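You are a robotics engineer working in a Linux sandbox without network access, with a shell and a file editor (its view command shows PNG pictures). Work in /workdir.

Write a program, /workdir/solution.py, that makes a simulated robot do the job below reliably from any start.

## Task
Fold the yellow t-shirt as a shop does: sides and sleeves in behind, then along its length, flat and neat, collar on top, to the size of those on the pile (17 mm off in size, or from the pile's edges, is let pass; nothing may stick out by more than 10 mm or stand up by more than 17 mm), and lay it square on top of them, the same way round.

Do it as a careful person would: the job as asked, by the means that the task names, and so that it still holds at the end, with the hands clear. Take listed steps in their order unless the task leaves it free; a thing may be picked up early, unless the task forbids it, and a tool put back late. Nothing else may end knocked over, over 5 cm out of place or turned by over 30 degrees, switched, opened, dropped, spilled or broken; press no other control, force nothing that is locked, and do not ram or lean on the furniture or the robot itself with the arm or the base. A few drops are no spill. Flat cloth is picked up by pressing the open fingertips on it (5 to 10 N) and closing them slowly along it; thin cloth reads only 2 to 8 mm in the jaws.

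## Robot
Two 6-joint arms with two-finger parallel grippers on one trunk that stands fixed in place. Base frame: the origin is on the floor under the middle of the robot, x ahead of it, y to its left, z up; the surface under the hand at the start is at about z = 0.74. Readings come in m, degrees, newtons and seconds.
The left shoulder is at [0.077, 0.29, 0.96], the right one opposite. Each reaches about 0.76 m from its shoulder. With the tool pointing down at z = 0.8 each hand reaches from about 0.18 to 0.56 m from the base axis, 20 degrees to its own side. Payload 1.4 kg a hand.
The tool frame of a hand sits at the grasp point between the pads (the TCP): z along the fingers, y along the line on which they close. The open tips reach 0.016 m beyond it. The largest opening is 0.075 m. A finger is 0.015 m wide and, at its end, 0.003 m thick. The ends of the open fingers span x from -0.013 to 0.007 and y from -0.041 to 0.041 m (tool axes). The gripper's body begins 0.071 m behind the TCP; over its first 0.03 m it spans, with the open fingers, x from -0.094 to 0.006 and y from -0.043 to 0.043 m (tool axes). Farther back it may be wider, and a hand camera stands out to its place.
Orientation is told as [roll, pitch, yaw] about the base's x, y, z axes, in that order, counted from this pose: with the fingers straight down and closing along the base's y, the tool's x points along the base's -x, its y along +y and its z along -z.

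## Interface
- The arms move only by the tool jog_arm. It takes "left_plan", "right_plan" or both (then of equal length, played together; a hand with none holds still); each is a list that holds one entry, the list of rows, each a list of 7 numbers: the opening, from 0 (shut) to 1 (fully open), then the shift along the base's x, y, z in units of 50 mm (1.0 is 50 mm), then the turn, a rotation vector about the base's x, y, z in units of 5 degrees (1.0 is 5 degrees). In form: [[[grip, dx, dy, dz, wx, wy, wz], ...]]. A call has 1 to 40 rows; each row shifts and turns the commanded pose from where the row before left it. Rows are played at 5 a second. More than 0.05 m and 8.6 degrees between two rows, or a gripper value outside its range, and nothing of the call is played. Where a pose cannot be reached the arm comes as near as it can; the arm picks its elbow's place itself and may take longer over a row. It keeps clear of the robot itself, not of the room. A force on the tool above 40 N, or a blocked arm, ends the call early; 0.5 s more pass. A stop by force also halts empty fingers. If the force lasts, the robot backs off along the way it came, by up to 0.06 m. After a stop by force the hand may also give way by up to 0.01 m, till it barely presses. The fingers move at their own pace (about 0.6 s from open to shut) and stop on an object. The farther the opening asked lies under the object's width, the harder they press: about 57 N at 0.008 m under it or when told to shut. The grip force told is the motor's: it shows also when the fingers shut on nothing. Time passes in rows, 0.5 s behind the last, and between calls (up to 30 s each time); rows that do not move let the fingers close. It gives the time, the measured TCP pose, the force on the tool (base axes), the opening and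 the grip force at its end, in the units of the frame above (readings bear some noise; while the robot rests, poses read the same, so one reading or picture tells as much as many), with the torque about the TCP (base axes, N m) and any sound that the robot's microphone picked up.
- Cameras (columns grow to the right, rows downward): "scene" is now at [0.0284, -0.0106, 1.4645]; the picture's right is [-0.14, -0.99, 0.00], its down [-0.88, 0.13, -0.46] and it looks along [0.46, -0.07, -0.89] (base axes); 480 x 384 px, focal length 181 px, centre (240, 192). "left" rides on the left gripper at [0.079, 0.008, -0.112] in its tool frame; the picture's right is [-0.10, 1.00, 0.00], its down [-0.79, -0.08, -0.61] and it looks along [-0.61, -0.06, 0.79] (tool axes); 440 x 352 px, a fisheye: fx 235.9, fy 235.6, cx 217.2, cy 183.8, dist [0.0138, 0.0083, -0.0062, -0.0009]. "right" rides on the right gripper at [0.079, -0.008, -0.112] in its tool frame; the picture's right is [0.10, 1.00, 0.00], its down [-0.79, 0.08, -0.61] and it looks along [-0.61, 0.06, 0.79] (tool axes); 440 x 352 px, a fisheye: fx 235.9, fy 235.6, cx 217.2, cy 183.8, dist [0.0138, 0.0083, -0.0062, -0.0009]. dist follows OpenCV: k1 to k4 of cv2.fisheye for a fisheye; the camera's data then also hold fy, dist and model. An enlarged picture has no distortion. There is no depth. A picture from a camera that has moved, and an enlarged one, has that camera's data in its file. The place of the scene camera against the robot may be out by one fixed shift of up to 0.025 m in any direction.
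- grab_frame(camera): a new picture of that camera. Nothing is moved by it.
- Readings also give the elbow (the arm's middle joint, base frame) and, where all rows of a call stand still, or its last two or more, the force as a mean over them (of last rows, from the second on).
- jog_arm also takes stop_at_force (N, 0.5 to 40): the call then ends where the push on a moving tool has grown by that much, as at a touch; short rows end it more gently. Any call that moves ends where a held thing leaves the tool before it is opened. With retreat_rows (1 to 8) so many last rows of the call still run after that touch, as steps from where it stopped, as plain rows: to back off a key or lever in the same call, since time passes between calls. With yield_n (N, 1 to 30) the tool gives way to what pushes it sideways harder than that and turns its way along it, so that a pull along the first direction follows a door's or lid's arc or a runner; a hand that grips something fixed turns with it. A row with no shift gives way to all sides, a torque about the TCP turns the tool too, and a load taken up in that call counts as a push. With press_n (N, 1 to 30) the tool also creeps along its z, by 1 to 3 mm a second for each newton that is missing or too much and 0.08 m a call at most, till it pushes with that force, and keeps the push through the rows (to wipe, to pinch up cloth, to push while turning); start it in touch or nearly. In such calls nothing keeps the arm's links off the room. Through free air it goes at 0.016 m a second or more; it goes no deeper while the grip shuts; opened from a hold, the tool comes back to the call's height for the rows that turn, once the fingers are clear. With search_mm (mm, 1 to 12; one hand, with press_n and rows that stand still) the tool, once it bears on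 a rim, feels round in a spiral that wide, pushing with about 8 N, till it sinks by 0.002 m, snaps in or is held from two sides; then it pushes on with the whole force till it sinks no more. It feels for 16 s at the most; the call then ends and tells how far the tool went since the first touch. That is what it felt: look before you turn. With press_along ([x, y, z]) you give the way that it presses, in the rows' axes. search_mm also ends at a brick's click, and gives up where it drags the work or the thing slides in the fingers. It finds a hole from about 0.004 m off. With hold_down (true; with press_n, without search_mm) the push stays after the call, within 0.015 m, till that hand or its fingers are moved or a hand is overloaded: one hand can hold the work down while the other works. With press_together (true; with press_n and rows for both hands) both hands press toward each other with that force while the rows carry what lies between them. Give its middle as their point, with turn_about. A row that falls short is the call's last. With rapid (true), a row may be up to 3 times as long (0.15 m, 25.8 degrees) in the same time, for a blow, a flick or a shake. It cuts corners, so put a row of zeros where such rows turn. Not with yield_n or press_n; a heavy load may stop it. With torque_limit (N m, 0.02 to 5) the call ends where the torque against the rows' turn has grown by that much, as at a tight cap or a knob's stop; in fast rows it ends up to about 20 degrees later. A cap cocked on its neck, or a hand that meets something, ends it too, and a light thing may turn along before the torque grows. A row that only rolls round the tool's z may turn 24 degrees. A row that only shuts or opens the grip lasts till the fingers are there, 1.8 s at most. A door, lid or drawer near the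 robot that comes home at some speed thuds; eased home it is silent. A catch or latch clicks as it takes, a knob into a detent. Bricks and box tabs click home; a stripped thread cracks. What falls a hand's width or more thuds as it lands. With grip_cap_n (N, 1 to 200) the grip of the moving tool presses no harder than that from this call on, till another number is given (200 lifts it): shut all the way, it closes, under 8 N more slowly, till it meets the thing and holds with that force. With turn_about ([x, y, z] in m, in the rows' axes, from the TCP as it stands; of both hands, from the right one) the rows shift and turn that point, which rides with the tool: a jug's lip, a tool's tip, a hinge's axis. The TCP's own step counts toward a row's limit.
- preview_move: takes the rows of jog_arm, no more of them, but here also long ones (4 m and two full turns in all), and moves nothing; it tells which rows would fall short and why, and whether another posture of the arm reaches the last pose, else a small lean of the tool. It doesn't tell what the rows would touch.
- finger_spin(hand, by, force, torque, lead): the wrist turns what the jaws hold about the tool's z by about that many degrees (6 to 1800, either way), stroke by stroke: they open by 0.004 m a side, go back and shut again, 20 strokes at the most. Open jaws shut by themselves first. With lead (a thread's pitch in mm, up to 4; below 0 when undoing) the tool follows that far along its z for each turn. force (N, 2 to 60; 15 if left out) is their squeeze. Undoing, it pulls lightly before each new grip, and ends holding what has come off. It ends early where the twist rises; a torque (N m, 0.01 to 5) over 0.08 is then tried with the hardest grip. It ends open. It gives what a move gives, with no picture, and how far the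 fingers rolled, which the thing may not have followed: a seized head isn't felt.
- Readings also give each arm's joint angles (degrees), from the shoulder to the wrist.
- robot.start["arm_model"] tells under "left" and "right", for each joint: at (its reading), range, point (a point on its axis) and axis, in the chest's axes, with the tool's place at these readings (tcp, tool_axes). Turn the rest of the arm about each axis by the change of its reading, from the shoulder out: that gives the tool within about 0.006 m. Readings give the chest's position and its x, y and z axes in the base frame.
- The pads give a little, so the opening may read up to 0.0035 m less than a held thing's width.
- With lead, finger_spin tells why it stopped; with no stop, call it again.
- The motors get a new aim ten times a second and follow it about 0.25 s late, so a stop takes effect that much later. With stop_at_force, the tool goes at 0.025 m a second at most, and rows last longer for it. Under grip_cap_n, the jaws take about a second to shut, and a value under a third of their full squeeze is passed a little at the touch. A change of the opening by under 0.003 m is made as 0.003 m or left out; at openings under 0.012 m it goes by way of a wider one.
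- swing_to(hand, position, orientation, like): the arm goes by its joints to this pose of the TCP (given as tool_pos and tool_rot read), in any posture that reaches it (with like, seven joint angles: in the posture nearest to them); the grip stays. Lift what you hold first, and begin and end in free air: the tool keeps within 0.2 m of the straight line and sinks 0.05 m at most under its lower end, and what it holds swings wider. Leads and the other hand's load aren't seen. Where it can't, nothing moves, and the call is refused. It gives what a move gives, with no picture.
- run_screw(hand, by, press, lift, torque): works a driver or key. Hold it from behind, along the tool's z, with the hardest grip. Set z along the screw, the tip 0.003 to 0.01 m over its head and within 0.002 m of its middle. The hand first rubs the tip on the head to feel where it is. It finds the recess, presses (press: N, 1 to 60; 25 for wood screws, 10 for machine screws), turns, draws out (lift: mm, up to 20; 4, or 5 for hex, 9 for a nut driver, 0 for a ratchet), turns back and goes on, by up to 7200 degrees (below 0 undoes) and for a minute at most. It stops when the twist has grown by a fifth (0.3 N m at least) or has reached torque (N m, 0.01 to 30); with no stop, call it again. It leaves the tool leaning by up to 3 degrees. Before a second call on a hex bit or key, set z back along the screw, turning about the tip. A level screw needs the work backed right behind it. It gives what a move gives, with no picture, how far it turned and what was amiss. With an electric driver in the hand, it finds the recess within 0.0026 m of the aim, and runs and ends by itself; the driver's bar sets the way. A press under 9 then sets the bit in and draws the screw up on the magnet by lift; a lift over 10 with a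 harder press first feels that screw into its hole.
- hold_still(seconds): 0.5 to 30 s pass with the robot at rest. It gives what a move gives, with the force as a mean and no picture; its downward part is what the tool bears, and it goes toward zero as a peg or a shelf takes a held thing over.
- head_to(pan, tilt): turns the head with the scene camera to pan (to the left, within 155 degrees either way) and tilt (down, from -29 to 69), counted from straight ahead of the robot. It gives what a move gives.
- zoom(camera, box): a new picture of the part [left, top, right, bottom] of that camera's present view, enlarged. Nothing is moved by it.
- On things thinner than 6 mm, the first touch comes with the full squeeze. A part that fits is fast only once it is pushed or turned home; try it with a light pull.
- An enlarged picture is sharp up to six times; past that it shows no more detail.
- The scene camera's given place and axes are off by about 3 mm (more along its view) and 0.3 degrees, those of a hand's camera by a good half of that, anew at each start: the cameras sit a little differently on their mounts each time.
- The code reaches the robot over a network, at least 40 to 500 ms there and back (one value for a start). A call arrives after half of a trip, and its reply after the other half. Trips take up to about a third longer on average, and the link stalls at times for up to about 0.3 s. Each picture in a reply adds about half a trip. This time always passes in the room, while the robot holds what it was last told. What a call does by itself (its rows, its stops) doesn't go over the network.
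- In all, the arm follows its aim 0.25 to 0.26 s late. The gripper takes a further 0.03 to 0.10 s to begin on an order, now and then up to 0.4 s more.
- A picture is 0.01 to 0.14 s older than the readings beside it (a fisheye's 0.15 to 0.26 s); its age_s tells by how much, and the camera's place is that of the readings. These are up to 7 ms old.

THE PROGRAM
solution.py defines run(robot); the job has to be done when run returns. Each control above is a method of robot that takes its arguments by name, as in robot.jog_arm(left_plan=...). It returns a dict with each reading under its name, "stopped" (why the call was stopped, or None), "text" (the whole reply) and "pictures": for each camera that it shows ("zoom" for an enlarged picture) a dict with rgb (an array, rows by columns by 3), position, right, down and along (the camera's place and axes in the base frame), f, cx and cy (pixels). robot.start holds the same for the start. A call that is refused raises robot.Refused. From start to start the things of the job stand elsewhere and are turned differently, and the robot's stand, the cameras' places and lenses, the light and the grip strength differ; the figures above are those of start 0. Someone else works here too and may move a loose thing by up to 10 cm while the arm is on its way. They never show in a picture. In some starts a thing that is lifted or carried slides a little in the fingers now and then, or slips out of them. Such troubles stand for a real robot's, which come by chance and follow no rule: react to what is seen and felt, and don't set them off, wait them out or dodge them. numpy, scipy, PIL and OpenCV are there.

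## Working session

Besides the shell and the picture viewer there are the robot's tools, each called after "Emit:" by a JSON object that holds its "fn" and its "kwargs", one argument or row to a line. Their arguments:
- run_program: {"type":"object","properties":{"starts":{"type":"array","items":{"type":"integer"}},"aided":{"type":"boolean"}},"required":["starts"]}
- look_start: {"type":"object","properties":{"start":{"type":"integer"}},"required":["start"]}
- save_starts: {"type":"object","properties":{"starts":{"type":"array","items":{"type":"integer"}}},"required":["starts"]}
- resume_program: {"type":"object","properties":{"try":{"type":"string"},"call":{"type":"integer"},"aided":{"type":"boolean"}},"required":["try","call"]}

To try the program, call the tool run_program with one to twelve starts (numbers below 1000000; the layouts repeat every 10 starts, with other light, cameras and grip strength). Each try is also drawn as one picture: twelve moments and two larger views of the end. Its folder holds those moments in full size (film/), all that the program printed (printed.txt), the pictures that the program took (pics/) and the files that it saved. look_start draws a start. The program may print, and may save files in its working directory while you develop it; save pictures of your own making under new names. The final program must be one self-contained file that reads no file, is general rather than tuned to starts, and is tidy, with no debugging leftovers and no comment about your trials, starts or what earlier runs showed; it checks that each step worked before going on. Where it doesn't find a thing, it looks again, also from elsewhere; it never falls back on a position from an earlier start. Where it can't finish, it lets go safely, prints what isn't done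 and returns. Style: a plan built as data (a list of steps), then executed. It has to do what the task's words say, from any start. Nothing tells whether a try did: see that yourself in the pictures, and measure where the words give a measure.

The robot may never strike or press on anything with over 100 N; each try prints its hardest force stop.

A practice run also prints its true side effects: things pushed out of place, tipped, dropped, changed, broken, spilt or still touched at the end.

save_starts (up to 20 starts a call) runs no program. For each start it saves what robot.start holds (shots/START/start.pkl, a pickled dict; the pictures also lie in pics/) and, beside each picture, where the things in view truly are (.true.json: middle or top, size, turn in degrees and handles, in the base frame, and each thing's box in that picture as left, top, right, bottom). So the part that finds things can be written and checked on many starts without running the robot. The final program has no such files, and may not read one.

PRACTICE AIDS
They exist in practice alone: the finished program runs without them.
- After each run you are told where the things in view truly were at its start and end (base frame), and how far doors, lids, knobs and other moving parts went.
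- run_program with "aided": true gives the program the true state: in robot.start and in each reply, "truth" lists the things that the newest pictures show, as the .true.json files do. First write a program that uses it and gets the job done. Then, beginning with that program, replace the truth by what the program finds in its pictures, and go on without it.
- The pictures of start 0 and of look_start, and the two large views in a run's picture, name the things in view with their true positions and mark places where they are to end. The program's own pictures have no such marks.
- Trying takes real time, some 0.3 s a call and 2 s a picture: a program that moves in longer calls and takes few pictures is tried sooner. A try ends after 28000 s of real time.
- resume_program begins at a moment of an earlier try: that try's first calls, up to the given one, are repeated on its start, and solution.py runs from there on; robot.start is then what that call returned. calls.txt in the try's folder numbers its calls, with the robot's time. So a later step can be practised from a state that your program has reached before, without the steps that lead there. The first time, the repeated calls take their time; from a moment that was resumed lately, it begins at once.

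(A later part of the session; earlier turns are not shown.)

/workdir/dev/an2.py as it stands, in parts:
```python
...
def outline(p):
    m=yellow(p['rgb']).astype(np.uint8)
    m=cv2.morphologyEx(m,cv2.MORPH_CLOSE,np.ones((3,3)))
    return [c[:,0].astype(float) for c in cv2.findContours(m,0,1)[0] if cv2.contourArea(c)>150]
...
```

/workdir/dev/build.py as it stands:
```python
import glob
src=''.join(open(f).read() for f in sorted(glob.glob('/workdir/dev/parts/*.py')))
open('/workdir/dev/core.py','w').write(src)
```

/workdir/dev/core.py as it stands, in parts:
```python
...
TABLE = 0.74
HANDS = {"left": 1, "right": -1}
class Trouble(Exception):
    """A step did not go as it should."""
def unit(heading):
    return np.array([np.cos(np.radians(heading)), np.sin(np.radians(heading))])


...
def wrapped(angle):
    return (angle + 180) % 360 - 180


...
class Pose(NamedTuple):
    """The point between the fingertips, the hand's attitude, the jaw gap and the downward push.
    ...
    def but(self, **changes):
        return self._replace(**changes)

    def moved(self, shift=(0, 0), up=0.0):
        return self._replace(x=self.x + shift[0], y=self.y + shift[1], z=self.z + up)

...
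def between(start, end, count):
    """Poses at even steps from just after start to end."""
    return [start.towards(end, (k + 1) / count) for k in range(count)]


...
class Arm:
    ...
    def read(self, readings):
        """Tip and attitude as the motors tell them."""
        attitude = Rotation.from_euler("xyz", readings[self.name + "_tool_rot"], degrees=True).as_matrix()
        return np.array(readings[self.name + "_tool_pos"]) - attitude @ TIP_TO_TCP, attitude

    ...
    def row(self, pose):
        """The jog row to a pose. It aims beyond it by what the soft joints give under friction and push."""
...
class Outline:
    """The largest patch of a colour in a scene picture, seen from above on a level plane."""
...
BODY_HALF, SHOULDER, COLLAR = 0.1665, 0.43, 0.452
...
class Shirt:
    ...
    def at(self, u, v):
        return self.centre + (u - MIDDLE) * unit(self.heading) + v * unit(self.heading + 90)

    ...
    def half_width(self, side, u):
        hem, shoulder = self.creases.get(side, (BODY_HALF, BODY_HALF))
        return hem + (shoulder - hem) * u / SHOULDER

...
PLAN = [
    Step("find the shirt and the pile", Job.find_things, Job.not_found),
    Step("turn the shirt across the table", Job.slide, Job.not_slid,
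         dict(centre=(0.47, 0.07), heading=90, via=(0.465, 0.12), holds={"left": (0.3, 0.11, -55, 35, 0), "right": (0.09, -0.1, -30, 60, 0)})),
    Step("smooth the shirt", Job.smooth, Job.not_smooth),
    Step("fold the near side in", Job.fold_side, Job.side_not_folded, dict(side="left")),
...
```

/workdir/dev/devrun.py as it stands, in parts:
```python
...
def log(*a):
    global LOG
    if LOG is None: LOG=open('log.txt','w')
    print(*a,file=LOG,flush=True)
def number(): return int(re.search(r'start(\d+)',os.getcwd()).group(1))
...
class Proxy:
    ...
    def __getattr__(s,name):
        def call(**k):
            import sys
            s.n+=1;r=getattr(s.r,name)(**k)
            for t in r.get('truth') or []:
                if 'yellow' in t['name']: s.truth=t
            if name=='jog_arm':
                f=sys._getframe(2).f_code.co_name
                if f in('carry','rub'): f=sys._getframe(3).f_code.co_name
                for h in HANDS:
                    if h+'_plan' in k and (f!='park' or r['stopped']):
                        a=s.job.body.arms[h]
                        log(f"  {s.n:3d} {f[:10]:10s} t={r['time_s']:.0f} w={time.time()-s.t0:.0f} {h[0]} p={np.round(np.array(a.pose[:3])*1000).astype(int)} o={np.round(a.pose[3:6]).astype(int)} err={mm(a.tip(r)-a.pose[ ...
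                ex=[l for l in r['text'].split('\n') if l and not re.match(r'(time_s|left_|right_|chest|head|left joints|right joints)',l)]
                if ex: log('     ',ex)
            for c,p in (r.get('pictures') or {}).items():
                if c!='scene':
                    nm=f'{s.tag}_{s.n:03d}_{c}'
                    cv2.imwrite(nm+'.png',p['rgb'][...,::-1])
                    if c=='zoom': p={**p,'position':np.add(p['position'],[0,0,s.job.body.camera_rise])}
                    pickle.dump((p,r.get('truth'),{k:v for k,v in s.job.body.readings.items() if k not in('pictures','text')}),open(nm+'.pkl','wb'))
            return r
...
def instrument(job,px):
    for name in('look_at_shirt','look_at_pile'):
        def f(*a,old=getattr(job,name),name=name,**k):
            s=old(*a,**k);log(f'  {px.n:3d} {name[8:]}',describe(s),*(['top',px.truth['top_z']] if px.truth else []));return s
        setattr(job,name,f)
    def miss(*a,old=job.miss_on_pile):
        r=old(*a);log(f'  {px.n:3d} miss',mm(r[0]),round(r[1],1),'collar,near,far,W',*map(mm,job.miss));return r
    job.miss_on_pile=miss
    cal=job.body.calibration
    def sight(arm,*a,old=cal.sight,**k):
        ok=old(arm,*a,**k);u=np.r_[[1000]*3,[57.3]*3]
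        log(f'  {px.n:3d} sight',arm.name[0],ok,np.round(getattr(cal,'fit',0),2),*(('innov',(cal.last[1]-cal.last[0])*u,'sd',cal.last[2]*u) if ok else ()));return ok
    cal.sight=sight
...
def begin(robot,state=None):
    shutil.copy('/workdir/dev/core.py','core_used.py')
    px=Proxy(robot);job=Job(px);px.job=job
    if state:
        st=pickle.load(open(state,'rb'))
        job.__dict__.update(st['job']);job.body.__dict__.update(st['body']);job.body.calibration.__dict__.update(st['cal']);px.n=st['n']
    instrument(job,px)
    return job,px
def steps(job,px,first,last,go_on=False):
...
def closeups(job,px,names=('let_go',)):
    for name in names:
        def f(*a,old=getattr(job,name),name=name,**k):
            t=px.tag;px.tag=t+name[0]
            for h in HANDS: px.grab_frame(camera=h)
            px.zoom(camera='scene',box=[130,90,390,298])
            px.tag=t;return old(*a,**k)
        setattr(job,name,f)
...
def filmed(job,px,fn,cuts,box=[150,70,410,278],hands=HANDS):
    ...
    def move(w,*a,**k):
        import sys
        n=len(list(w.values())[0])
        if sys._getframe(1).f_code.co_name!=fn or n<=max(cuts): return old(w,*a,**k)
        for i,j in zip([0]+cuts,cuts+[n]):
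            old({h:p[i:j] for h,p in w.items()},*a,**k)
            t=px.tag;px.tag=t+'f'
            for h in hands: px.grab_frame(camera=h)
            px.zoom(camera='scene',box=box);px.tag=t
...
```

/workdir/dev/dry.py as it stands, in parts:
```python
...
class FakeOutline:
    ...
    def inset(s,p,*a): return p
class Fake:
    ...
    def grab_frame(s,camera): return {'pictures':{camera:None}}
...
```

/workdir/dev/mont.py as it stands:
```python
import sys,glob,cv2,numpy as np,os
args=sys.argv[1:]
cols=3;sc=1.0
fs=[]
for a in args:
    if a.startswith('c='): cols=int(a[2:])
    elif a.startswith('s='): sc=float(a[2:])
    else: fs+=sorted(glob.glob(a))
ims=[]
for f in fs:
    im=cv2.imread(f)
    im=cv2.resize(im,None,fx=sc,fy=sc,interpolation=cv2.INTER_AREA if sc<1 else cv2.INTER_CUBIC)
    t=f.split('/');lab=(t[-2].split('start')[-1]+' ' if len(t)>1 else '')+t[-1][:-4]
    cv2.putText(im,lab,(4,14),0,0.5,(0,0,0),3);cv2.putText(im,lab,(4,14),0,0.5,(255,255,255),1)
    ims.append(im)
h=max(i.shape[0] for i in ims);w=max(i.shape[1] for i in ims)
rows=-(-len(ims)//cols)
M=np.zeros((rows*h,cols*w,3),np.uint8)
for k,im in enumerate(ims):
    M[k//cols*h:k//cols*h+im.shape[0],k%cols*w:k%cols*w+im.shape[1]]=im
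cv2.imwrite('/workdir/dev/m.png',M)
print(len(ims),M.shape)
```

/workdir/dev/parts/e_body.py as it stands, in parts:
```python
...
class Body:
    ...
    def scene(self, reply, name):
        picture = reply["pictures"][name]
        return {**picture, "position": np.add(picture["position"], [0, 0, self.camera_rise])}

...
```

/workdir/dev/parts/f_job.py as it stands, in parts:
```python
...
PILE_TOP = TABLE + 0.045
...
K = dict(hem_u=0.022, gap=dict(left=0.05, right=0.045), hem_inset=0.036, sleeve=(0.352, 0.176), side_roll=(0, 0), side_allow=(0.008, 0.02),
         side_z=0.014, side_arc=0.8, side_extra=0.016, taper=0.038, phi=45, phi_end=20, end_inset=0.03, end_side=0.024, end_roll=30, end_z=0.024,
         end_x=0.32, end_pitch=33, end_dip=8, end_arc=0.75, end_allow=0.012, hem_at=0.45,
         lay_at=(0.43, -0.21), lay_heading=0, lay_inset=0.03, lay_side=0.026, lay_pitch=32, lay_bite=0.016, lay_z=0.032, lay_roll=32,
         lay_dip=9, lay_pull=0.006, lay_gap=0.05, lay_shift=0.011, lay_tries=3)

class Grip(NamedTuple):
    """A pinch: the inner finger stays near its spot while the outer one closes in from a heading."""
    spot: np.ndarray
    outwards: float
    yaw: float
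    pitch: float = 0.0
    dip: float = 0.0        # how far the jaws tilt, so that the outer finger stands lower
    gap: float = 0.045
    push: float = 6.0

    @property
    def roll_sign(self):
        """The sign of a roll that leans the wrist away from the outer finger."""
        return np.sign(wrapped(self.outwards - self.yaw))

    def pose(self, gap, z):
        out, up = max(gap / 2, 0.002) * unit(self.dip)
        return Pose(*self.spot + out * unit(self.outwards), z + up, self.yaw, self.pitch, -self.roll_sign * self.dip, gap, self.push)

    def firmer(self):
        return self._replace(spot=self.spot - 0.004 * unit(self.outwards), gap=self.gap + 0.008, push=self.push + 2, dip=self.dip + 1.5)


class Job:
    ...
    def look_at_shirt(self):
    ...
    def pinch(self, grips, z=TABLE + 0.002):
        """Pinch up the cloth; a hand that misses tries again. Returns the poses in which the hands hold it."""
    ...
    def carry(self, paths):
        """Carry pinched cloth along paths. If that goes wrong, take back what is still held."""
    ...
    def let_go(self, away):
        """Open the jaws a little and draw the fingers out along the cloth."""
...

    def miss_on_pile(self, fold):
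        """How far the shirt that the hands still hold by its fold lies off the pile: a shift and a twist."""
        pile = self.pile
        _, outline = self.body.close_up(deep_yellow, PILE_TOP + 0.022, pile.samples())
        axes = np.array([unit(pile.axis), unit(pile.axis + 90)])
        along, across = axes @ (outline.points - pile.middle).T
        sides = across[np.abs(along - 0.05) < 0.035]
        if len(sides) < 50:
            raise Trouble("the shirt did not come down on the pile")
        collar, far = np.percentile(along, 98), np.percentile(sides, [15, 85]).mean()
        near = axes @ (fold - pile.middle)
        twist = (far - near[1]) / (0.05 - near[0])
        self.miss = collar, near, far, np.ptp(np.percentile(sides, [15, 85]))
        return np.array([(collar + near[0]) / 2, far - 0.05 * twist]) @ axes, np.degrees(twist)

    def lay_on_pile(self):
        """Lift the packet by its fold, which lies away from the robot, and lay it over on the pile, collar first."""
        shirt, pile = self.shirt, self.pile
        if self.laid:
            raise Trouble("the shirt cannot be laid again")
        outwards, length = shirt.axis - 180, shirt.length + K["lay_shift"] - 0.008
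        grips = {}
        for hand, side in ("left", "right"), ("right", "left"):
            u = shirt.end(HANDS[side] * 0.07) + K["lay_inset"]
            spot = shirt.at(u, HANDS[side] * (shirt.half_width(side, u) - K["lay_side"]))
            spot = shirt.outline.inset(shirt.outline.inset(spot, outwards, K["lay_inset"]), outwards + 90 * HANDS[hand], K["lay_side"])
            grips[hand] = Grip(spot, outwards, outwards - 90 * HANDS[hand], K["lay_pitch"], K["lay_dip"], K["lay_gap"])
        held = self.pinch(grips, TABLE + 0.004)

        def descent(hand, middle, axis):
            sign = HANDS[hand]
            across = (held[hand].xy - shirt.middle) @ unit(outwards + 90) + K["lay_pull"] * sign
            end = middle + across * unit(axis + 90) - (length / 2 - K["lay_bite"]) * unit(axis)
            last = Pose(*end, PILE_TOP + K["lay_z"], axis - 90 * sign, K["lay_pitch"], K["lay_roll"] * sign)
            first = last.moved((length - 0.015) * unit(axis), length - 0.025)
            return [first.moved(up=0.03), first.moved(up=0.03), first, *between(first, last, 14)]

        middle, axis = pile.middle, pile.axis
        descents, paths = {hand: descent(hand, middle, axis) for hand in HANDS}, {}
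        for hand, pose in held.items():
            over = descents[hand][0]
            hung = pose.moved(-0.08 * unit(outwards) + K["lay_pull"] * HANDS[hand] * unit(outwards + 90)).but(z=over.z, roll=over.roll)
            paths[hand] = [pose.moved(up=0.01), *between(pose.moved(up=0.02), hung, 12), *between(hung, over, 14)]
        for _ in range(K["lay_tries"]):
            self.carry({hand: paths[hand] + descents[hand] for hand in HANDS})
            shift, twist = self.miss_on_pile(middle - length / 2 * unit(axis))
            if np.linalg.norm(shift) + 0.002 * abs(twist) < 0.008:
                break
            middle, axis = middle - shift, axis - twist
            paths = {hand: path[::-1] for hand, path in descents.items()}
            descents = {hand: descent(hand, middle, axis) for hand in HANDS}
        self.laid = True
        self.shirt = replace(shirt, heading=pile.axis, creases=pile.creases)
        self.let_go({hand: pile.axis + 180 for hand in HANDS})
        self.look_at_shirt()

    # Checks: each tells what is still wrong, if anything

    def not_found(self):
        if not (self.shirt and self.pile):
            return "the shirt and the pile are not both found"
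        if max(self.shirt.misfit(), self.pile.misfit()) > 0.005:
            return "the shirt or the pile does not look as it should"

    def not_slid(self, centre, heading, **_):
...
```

View /workdir/dev/m.png

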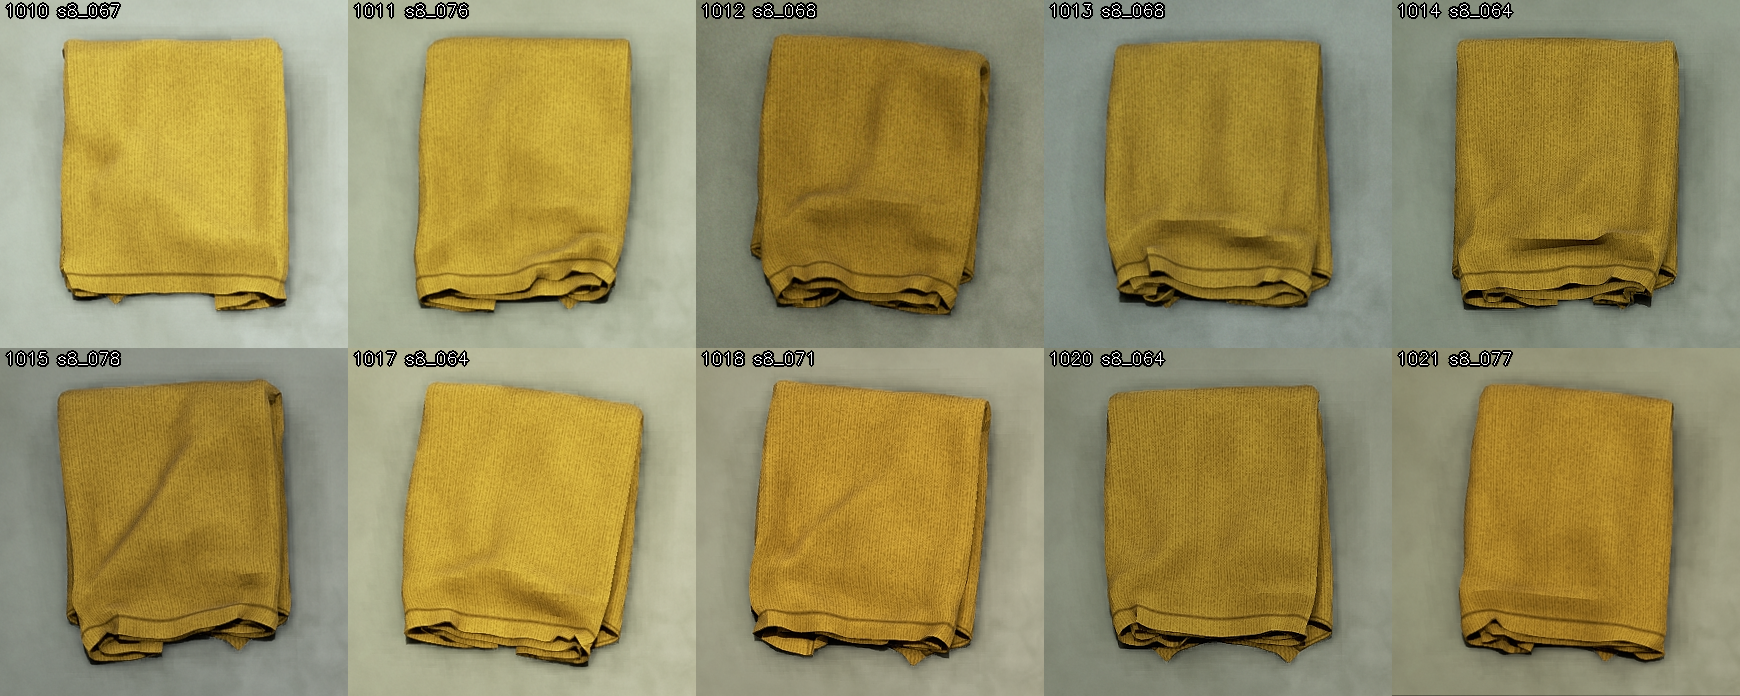

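```bash
cd /workdir && python - <<'E'
f='/workdir/dev/parts/f_job.py'
s=open(f).read()
a=s.index('    def miss_on_pile');b=s.index('    # Checks: each')
open('/workdir/dev/old_lay_fold_edge.txt','w').write(s[a:b])
s=s[:a]+'''    def lay_on_pile(self):
        """Lift the packet by its shoulders and hem together, and lay it over on the pile, fold first."""
        shirt, pile = self.shirt, self.pile
        if self.laid:
            raise Trouble("the shirt cannot be laid again")
        outwards, length = shirt.axis, shirt.length + K["lay_shift"]
        grips = {}
        for hand, side in ("left", "right"), ("right", "left"):
            sign, u = HANDS[hand], COLLAR - 0.04
            spot = shirt.at(u, HANDS[side] * (shirt.half_width(side, u) - K["lay_side"]))
            spot = shirt.outline.inset(shirt.outline.inset(spot, outwards - 90 * sign, K["lay_side"]), outwards, K["lay_inset"])
            heading = outwards - sign * K["lay_phi"]
            grips[hand] = Grip(spot, heading, wrapped(heading + 90 * sign), K["lay_pitch"], K["lay_dip"], K["lay_gap"], K["lay_push"])
        held = self.pinch(grips, TABLE + K["lay_level"])
        paths = {}
        for hand, pose in held.items():
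            sign = HANDS[hand]
            across = (pose.xy - shirt.middle) @ unit(outwards - 90) + K["lay_pull"] * sign
            end = pile.middle + across * unit(pile.axis + 90) + (length / 2 - K["lay_bite"]) * unit(pile.axis)
            last = Pose(*end, PILE_TOP + K["lay_z"], pile.axis - sign * (90 - K["lay_phi"]), pose.pitch, -K["lay_roll"] * sign)
            first = last.moved(-(length - K["lay_lead"]) * unit(pile.axis), length - 0.04).but(yaw=pile.axis - 90 * sign, roll=0)
            hung = pose.moved(-0.15 * unit(outwards) + K["lay_pull"] * sign * unit(outwards - 90)).but(z=first.z + 0.03, yaw=first.yaw, roll=0)
            over = first.moved(up=0.03)
            paths[hand] = [pose.moved(up=0.01), *between(pose.moved(up=0.02), hung, 12), *between(hung, over, 14), over, first, *between(first, last, 14)]
        self.carry(paths)
        self.laid = True
        self.shirt = replace(shirt, heading=pile.axis, creases=pile.creases)
        self.let_go({hand: pile.axis + K["lay_phi"] * sign for hand, sign in HANDS.items()})
        self.look_at_shirt()

'''+s[b:]
a=s.index('         lay_at=');b=s.index('\n\n\nclass Grip')
s=s[:a]+'''         lay_at=(0.43, -0.21), lay_heading=0, lay_inset=0.036, lay_side=0.028, lay_pitch=32, lay_bite=0.026, lay_z=0.03, lay_roll=25,
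         lay_dip=10, lay_pull=0.004, lay_gap=0.058, lay_shift=0.0, lay_phi=20, lay_push=7, lay_level=0.004, lay_lead=0.015)'''+s[b:]
open(f,'w').write(s)
f='/workdir/dev/devrun.py'
s=open(f).read()
a=s.index('    def miss(');b=s.index('    cal=job.body.calibration')
s=s[:a]+s[b:]
s=s.replace("if sys._getframe(1).f_code.co_name!=fn or","if fn not in(sys._getframe(1).f_code.co_name,sys._getframe(2).f_code.co_name) or")
s=s.replace("if f in('carry','rub'): f=sys._getframe(3).f_code.co_name","if f in('carry','rub','move'): f=sys._getframe(3).f_code.co_name")
open(f,'w').write(s)
E
python dev/dry.py '[4]' | sed -n '/lay the/,/push the pile back/p' | head -8; python dev/dry.py 'range(10)' | grep "^lay"
cat > solution.py <<'E'
import sys; sys.path.insert(0,'/workdir/dev')
from devrun import *
def run(robot):
    job,px=begin(robot,f'/workdir/runs/029_start{number()}/state_9.pkl')
    filmed(job,px,'lay_on_pile',[1,7,13,28,36],box=[130,60,390,268])
    closeups(job,px)
    steps(job,px,10,11,go_on=True)
E
```

```text
lay the shirt on the pile 141
     hover        n= 19 lJ6=6@15
     pinch        n= 16 lJ6=6@0 rpile=12@4
     carry        n= 43 lJ6=8@0 rpile=21@0 rJ6=12@26 rJ4=12@24 llean=-19@42 rlean=-15@26
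     let_go       n=  7 llean=-27@6 rlean=-17@6
     park         n= 22 llean=-27@0 rlean=-17@0
push the pile back 167
lay the shirt on the pile : lJ6=6#4 rpile=12#4 rJ6=12#4 rJ4=12#4 llean=-27#4 rlean=-17#4
lay the shirt on the pile : lJ6=6#0 rpile=12#1 rJ6=12#2 rJ4=12#6 llean=-31#6 rlean=-20#6
```

Emit:
{"fn": "resume_program", "kwargs": {
  "try": "029_start1020",
  "call": 74,
  "aided": true
}}

```text
start 1020: the program ran to its end; ended at 218 s after 51 calls; force stops 1, the hardest at 40 N; side effects: shirt board was pushed out of place; picture: runs/030_start1020/film.png
truly, at the start (base frame, m): yellow t-shirt middle [0.549, -0.022, 0.742], its own corners (two of the hem, then the upper outer ends) [[0.32, -0.191, 0.742], [0.316, 0.142, 0.742], [0.661, 0.232, 0.743], [0.667, -0.273, 0.743]], the middle of its top edge [0.752, -0.019, 0.742], 100% lying open; folded green t-shirt middle [0.484, -0.418, 0.78], turned -74.0 degrees; folded blue t-shirt middle [0.493, -0.406, 0.759], turned -76.0 degrees; linen board middle [0.487, -0.412, 0.744], turned -75.0 degrees
truly, at the end (base frame, m): yellow t-shirt middle [0.42, -0.245, 0.809], its own corners (two of the hem, then the upper outer ends) [[0.528, -0.167, 0.813], [0.371, -0.166, 0.839], [0.383, -0.307, 0.812], [0.415, -0.264, 0.857]], the middle of its top edge [0.451, -0.341, 0.785], 24% lying open; folded green t-shirt middle [0.451, -0.217, 0.78], turned -89.0 degrees; folded blue t-shirt middle [0.461, -0.213, 0.759], turned -91.0 degrees; linen board middle [0.456, -0.212, 0.744], turned -90.0 degrees
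While trying to lay the shirt on the pile: a move ended early (stopped in row 13 (right hand): the force on the tool passed its limit at 40 N (the readings are from after the stop); the commanded pose is now the measured one).
```

```bash
cd /workdir && cut -c1-200 runs/030_start1020/log.txt | head -48; ls runs/030_start1020/*.png | wc -l; python dev/mont.py c=6 s=0.66 $(ls runs/030_start1020/s10*.png | sort -t_ -k3 | head -18)
```

```text
## 10 lay the shirt on the pile
   75 hover      t=154 w=5 l p=[294 201 843] o=[-108   32   10] err=[0.6 3.2 1.1] F=[-0.5  1.2  2.8] op=58.0 gf=0
   75 hover      t=154 w=5 r p=[291  53 843] o=[112  32 -10] err=[ 0.5 -3.5  0. ] F=[ 0.4 -0.3  2.1] op=58.0 gf=0
   76 sight l True [0.7 1.6] innov [-2.2  1.6 -0.1 -0.   0.4  0.5] sd [1.6 1.7 2.1 0.7 0.7 0.6]
   77 sight r True [0.8 1.1] innov [-2.1 -1.5  0.3 -0.2 -0.4  0.2] sd [1.5 1.5 1.7 0.7 0.5 0.6]
   78 pinch      t=159 w=38 l p=[319 192 744] o=[-108   32   10] err=[0.9 0.6 3.5] F=[-4.9  2.  12.3] op=3.9 gf=57
   78 pinch      t=159 w=38 r p=[315  63 744] o=[112  32 -10] err=[-3.3  3.8  7.1] F=[-4.  -2.8 12.7] op=0.0 gf=2
   80 pinch      t=161 w=56 r p=[291  54 776] o=[112  32 -12] err=[ 1.1 -0.9  0.4] F=[ 5.6  7.  -4.1] op=65.6 gf=0
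   81 pinch      t=165 w=87 r p=[319  65 744] o=[112  32 -12] err=[-47.3 -23.    1.8] F=[-8.1 -8.9 25.5] op=0.0 gf=40
   82 pinch      t=167 w=104 r p=[291  54 777] o=[112  32 -13] err=[-2.5  2.  -0.1] F=[ 3.9  3.4 -1.5] op=74.1 gf=0
   83 pinch      t=170 w=129 r p=[323  66 744] o=[112  32 -13] err=[-61.5 -23.6   5.4] F=[1.5 0.9 0.7] op=0.0 gf=0 STOP=stopped in row 13 (right hand): the force on the tool passed its limit at 40 N (
      ['stops so far: 1, the hardest at 40 N', 'stopped in row 13 (right hand): the force on the tool passed its limit at 40 N (the readings are from after the stop); the commanded pose is now the mea
PRINT While trying to lay the shirt on the pile: a move ended early (stopped in row 13 (right hand): the force on the tool passed its limit at 40 N (the readings are from after the stop); the commande
   84 clear_hand t=171 w=139 l p=[319 192 744] o=[-108   32   10] err=[ 9.7 -7.2  9.8] F=[ 0.3  0.8 -1.4] op=17.7 gf=0
   84 clear_hand t=171 w=139 r p=[261  43 750] o=[113  35   2] err=[-5.5 -4.6 -0.3] F=[-5.1 -4.6  6.4] op=17.8 gf=0
      ['stops so far: 1, the hardest at 40 N']
      ['stops so far: 1, the hardest at 40 N']
   87 shirt c=[504.2 111.7] h=176.9 ax=178.1 left=[61.3 89.4] right=[ 94.1 104.7] end=[227.6 231.5] W=186 L=222 res=1.6 out=5.2 in=-8.9 top 0.773
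   89 pile c=[ 348.  -221.5] h=1.8 ax=1.8 left=[70.1 84.7] right=[82.8 97.5] end=[231.8 226.8] W=176 L=223 res=1.4 out=5.4 in=-8.3 top 0.773
   90 hover      t=182 w=165 l p=[307 204 843] o=[-112   32   10] err=[14.8 -9.6 14. ] F=[0.7 0.4 3.3] op=58.0 gf=0
   90 hover      t=182 w=165 r p=[294  53 843] o=[108  32 -10] err=[ 4.5 -1.1 -3.7] F=[-0.3 -0.4  2.4] op=58.0 gf=0
      ['stops so far: 1, the hardest at 40 N']
   91 sight l True [0.8 5.5] innov [-0.3  2.8  3.9 -1.3  0.1  0.3] sd [1.7 1.3 1.7 0.6 0.6 0.6]
   92 sight r True [0.7 1. ] innov [-0.9 -1.8 -0.6 -0.4 -0.3 -0.1] sd [1.6 1.5 1.6 0.6 0.5 0.6]
   93 pinch      t=187 w=211 l p=[332 194 744] o=[-112   32   10] err=[ 3.  -6.6  6.4] F=[-4.8  2.8 19.2] op=3.7 gf=57
   93 pinch      t=187 w=211 r p=[319  61 744] o=[108  32 -10] err=[2.9 7.3 5.8] F=[-5.2 -2.7 14.2] op=2.3 gf=10
      ['stops so far: 1, the hardest at 40 N']
   94 carry      t=188 w=223 l p=[335 187 756] o=[-112   32   10] err=[-2.7 -5.2  0.1] F=[-0.4  1.5 -3.5] op=3.6 gf=56
   94 carry      t=188 w=223 r p=[322  69 756] o=[108  32 -10] err=[2.5 2.7 0.7] F=[-0.8  0.2 -2.1] op=1.8 gf=6
      ['stops so far: 1, the hardest at 40 N']
   98 carry      t=191 w=253 l p=[410 187 897] o=[-100   32    5] err=[-6.  -1.1 -4.3] F=[-6.1 -1.  -2.3] op=3.5 gf=57
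   98 carry      t=191 w=253 r p=[397  64 897] o=[100  32  -5] err=[ 5.3 -0.3 -5.3] F=[-7.7 -6.1 -2.3] op=1.8 gf=6
      ['stops so far: 1, the hardest at 40 N']
  102 carry      t=193 w=309 l p=[ 485  186 1027] o=[-88  32   0] err=[-5.7  0.  -5. ] F=[-11.9  -0.9  -7.2] op=3.5 gf=56
  102 carry      t=193 w=309 r p=[ 472   60 1027] o=[92 32  0] err=[  6.3  -0.1 -11.5] F=[-8.1 -3.8 -7.2] op=1.8 gf=6
      ['stops so far: 1, the hardest at 40 N']
  106 carry      t=197 w=390 l p=[ 339 -166 1027] o=[-88  32   0] err=[-4.3 -3.4 -4.5] F=[ 2.4 -2.2  1.5] op=3.4 gf=57
  106 carry      t=197 w=390 r p=[ 343 -293 1027] o=[92 32  0] err=[ 1.9 -3.  -4.5] F=[3.4 1.1 1.7] op=1.8 gf=6
      ['stops so far: 1, the hardest at 40 N']
  110 carry      t=200 w=455 l p=[ 442 -163  906] o=[-78  32 -12] err=[-4.5 -1.2 -1.4] F=[-13.2  11.7  -2.6] op=3.4 gf=57
  110 carry      t=200 w=455 r p=[ 446 -290  906] o=[82 32 12] err=[ 4.5 -1.8 -7. ] F=[-8.5  1.  -2.2] op=1.8 gf=7
      ['stops so far: 1, the hardest at 40 N']
  114 carry      t=203 w=519 l p=[ 546 -160  815] o=[-68  32 -25] err=[-4.9 -3.7  1. ] F=[-15.2   9.1   1.9] op=3.4 gf=57
  114 carry      t=203 w=519 r p=[ 550 -287  815] o=[72 32 25] err=[ 2.3 -1.7 -2.3] F=[-16.7   3.2   0.4] op=1.8 gf=6
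      ['stops so far: 1, the hardest at 40 N']
  122 let_go     t=212 w=600 l p=[ 579 -147  875] o=[-68  32 -25] err=[-5.5 -1.  -1. ] F=[ 2.6 -2.2 -2.8] op=18.4 gf=0
  122 let_go     t=212 w=600 r p=[ 583 -298  875] o=[72 32 25] err=[ 3.8 -0.4 -3.7] F=[-7.1  2.6 -2.1] op=17.8 gf=0
      ['stops so far: 1, the hardest at 40 N']
29
18 (759, 1902, 3)
```

View /workdir/dev/m.png

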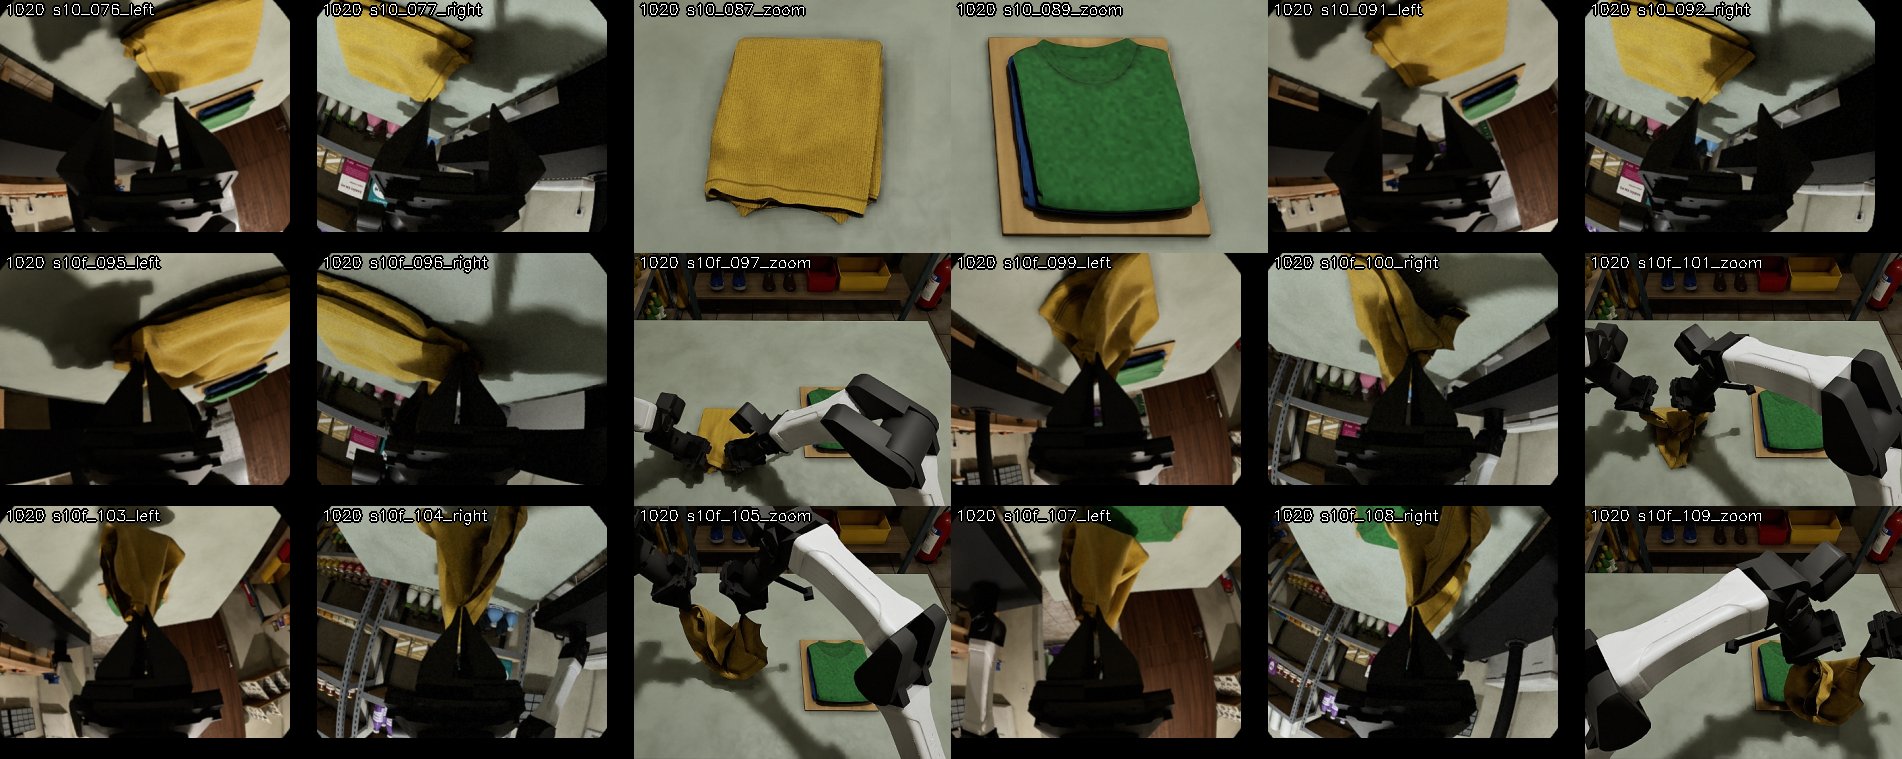

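```bash
cd /workdir
cat > solution.py <<'E'
import sys; sys.path.insert(0,'/workdir/dev')
from devrun import *
def run(robot):
    job,px=begin(robot);body=job.body
    body.move({h:[Pose(.33,.1*s,.9,-90*s,32)] for h,s in HANDS.items()})
    def ok(z,yaw,pitch,roll,gap,y=.062):
        saved=copy.deepcopy({h:a.__dict__ for h,a in body.arms.items()})
        xs=np.arange(.30,.165,-.005)
        plans={h+'_plan':[[[float(v) for v in body.arms[h].row(Pose(x,y*s,z,yaw*s,pitch,roll*s,gap))] for x in xs]] for h,s in HANDS.items()}
        for h,a in body.arms.items(): a.__dict__.update(saved[h])
        t=robot.preview_move(**plans)['text']
        m=[l for l in t.split('\n') if 'row' in l]
        rows=[int(re.search(r'rows? (\d+)',l).group(1)) for l in m if re.search(r'rows? (\d+)',l)]
        log(z,yaw,pitch,roll,gap,'->',[round(xs[min(r,len(xs))-1],3) for r in rows],re.findall(r'\(row[^;]*',t)[:1] or t[:150])
    for yaw in(-110,-135):
        for roll in(0,8): ok(.744,yaw,33,roll,.045)
    for yaw in(-90,-110):
        for roll in(0,15,30): ok(.818,yaw,32,roll,0.018)
    p=job.body.scene(robot.grab_frame(camera='scene'),'scene')
    O=Outline(p,yellow,(0.1,-.7),(1.1,.7),.74,.002);cv2.imwrite('top.png',np.rot90(O.rgb[::-1],1)[...,::-1])
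E
```

```text
(no output)
```

Emit:
{"fn": "run_program", "kwargs": {
  "starts": [1022],
  "aided": true
}}

```text
start 1022: the program ran to its end; ended at 6 s after 12 calls; force stops 0; side effects: none; picture: runs/031_start1022/film.png
truly, at the start (base frame, m): yellow t-shirt middle [0.525, 0.061, 0.742], its own corners (two of the hem, then the upper outer ends) [[0.25, -0.014, 0.742], [0.366, 0.298, 0.742], [0.721, 0.257, 0.743], [0.544, -0.216, 0.743]], the middle of its top edge [0.715, -0.01, 0.742], 100% lying open; folded green t-shirt middle [0.503, -0.436, 0.78], turned -70.0 degrees; folded blue t-shirt middle [0.512, -0.427, 0.759], turned -73.0 degrees; linen board middle [0.506, -0.43, 0.744], turned -71.0 degrees
truly, at the end (base frame, m): yellow t-shirt middle [0.525, 0.061, 0.742], its own corners (two of the hem, then the upper outer ends) [[0.25, -0.014, 0.742], [0.366, 0.298, 0.742], [0.721, 0.257, 0.743], [0.544, -0.216, 0.743]], the middle of its top edge [0.715, -0.01, 0.742], 100% lying open; folded green t-shirt middle [0.503, -0.436, 0.78], turned -70.0 degrees; folded blue t-shirt middle [0.512, -0.427, 0.759], turned -73.0 degrees; linen board middle [0.506, -0.43, 0.744], turned -71.0 degrees
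```

```bash
cd /workdir && cut -c1-220 runs/031_start1022/log.txt | tail -10; python dev/mont.py c=2 s=0.9 runs/031_start1022/top.png runs/029_start1020/film/$(ls runs/029_start1020/film | sed -n 8p)
```

```text
0.744 -110 33 0 0.045 -> [np.float64(0.195), np.float64(0.195)] ["(row 22: the arm would meet the robot's body"]
0.744 -110 33 8 0.045 -> [np.float64(0.22), np.float64(0.225)] ["(row 17: the arm would meet the robot's body"]
0.744 -135 33 0 0.045 -> [np.float64(0.205), np.float64(0.205)] ["(row 20: the arm would meet the robot's body"]
0.744 -135 33 8 0.045 -> [np.float64(0.215), np.float64(0.22)] ["(row 18: the arm would meet the robot's body"]
0.818 -90 32 0 0.018 -> [np.float64(0.175), np.float64(0.175)] ["(row 26: the arm would meet the robot's body"]
0.818 -90 32 15 0.018 -> [np.float64(0.19), np.float64(0.19)] ["(row 23: the arm would meet the robot's body"]
0.818 -90 32 30 0.018 -> [np.float64(0.225), np.float64(0.225)] ["(row 16: the arm would meet the robot's body"]
0.818 -110 32 0 0.018 -> [np.float64(0.17), np.float64(0.17)] ["(row 27: the arm would meet the robot's body"]
0.818 -110 32 15 0.018 -> [np.float64(0.18), np.float64(0.18)] ["(row 25: the arm would meet the robot's body"]
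0.818 -110 32 30 0.018 -> [np.float64(0.205), np.float64(0.205)] ["(row 20: the arm would meet the robot's body"]
2 (450, 1260, 3)
```

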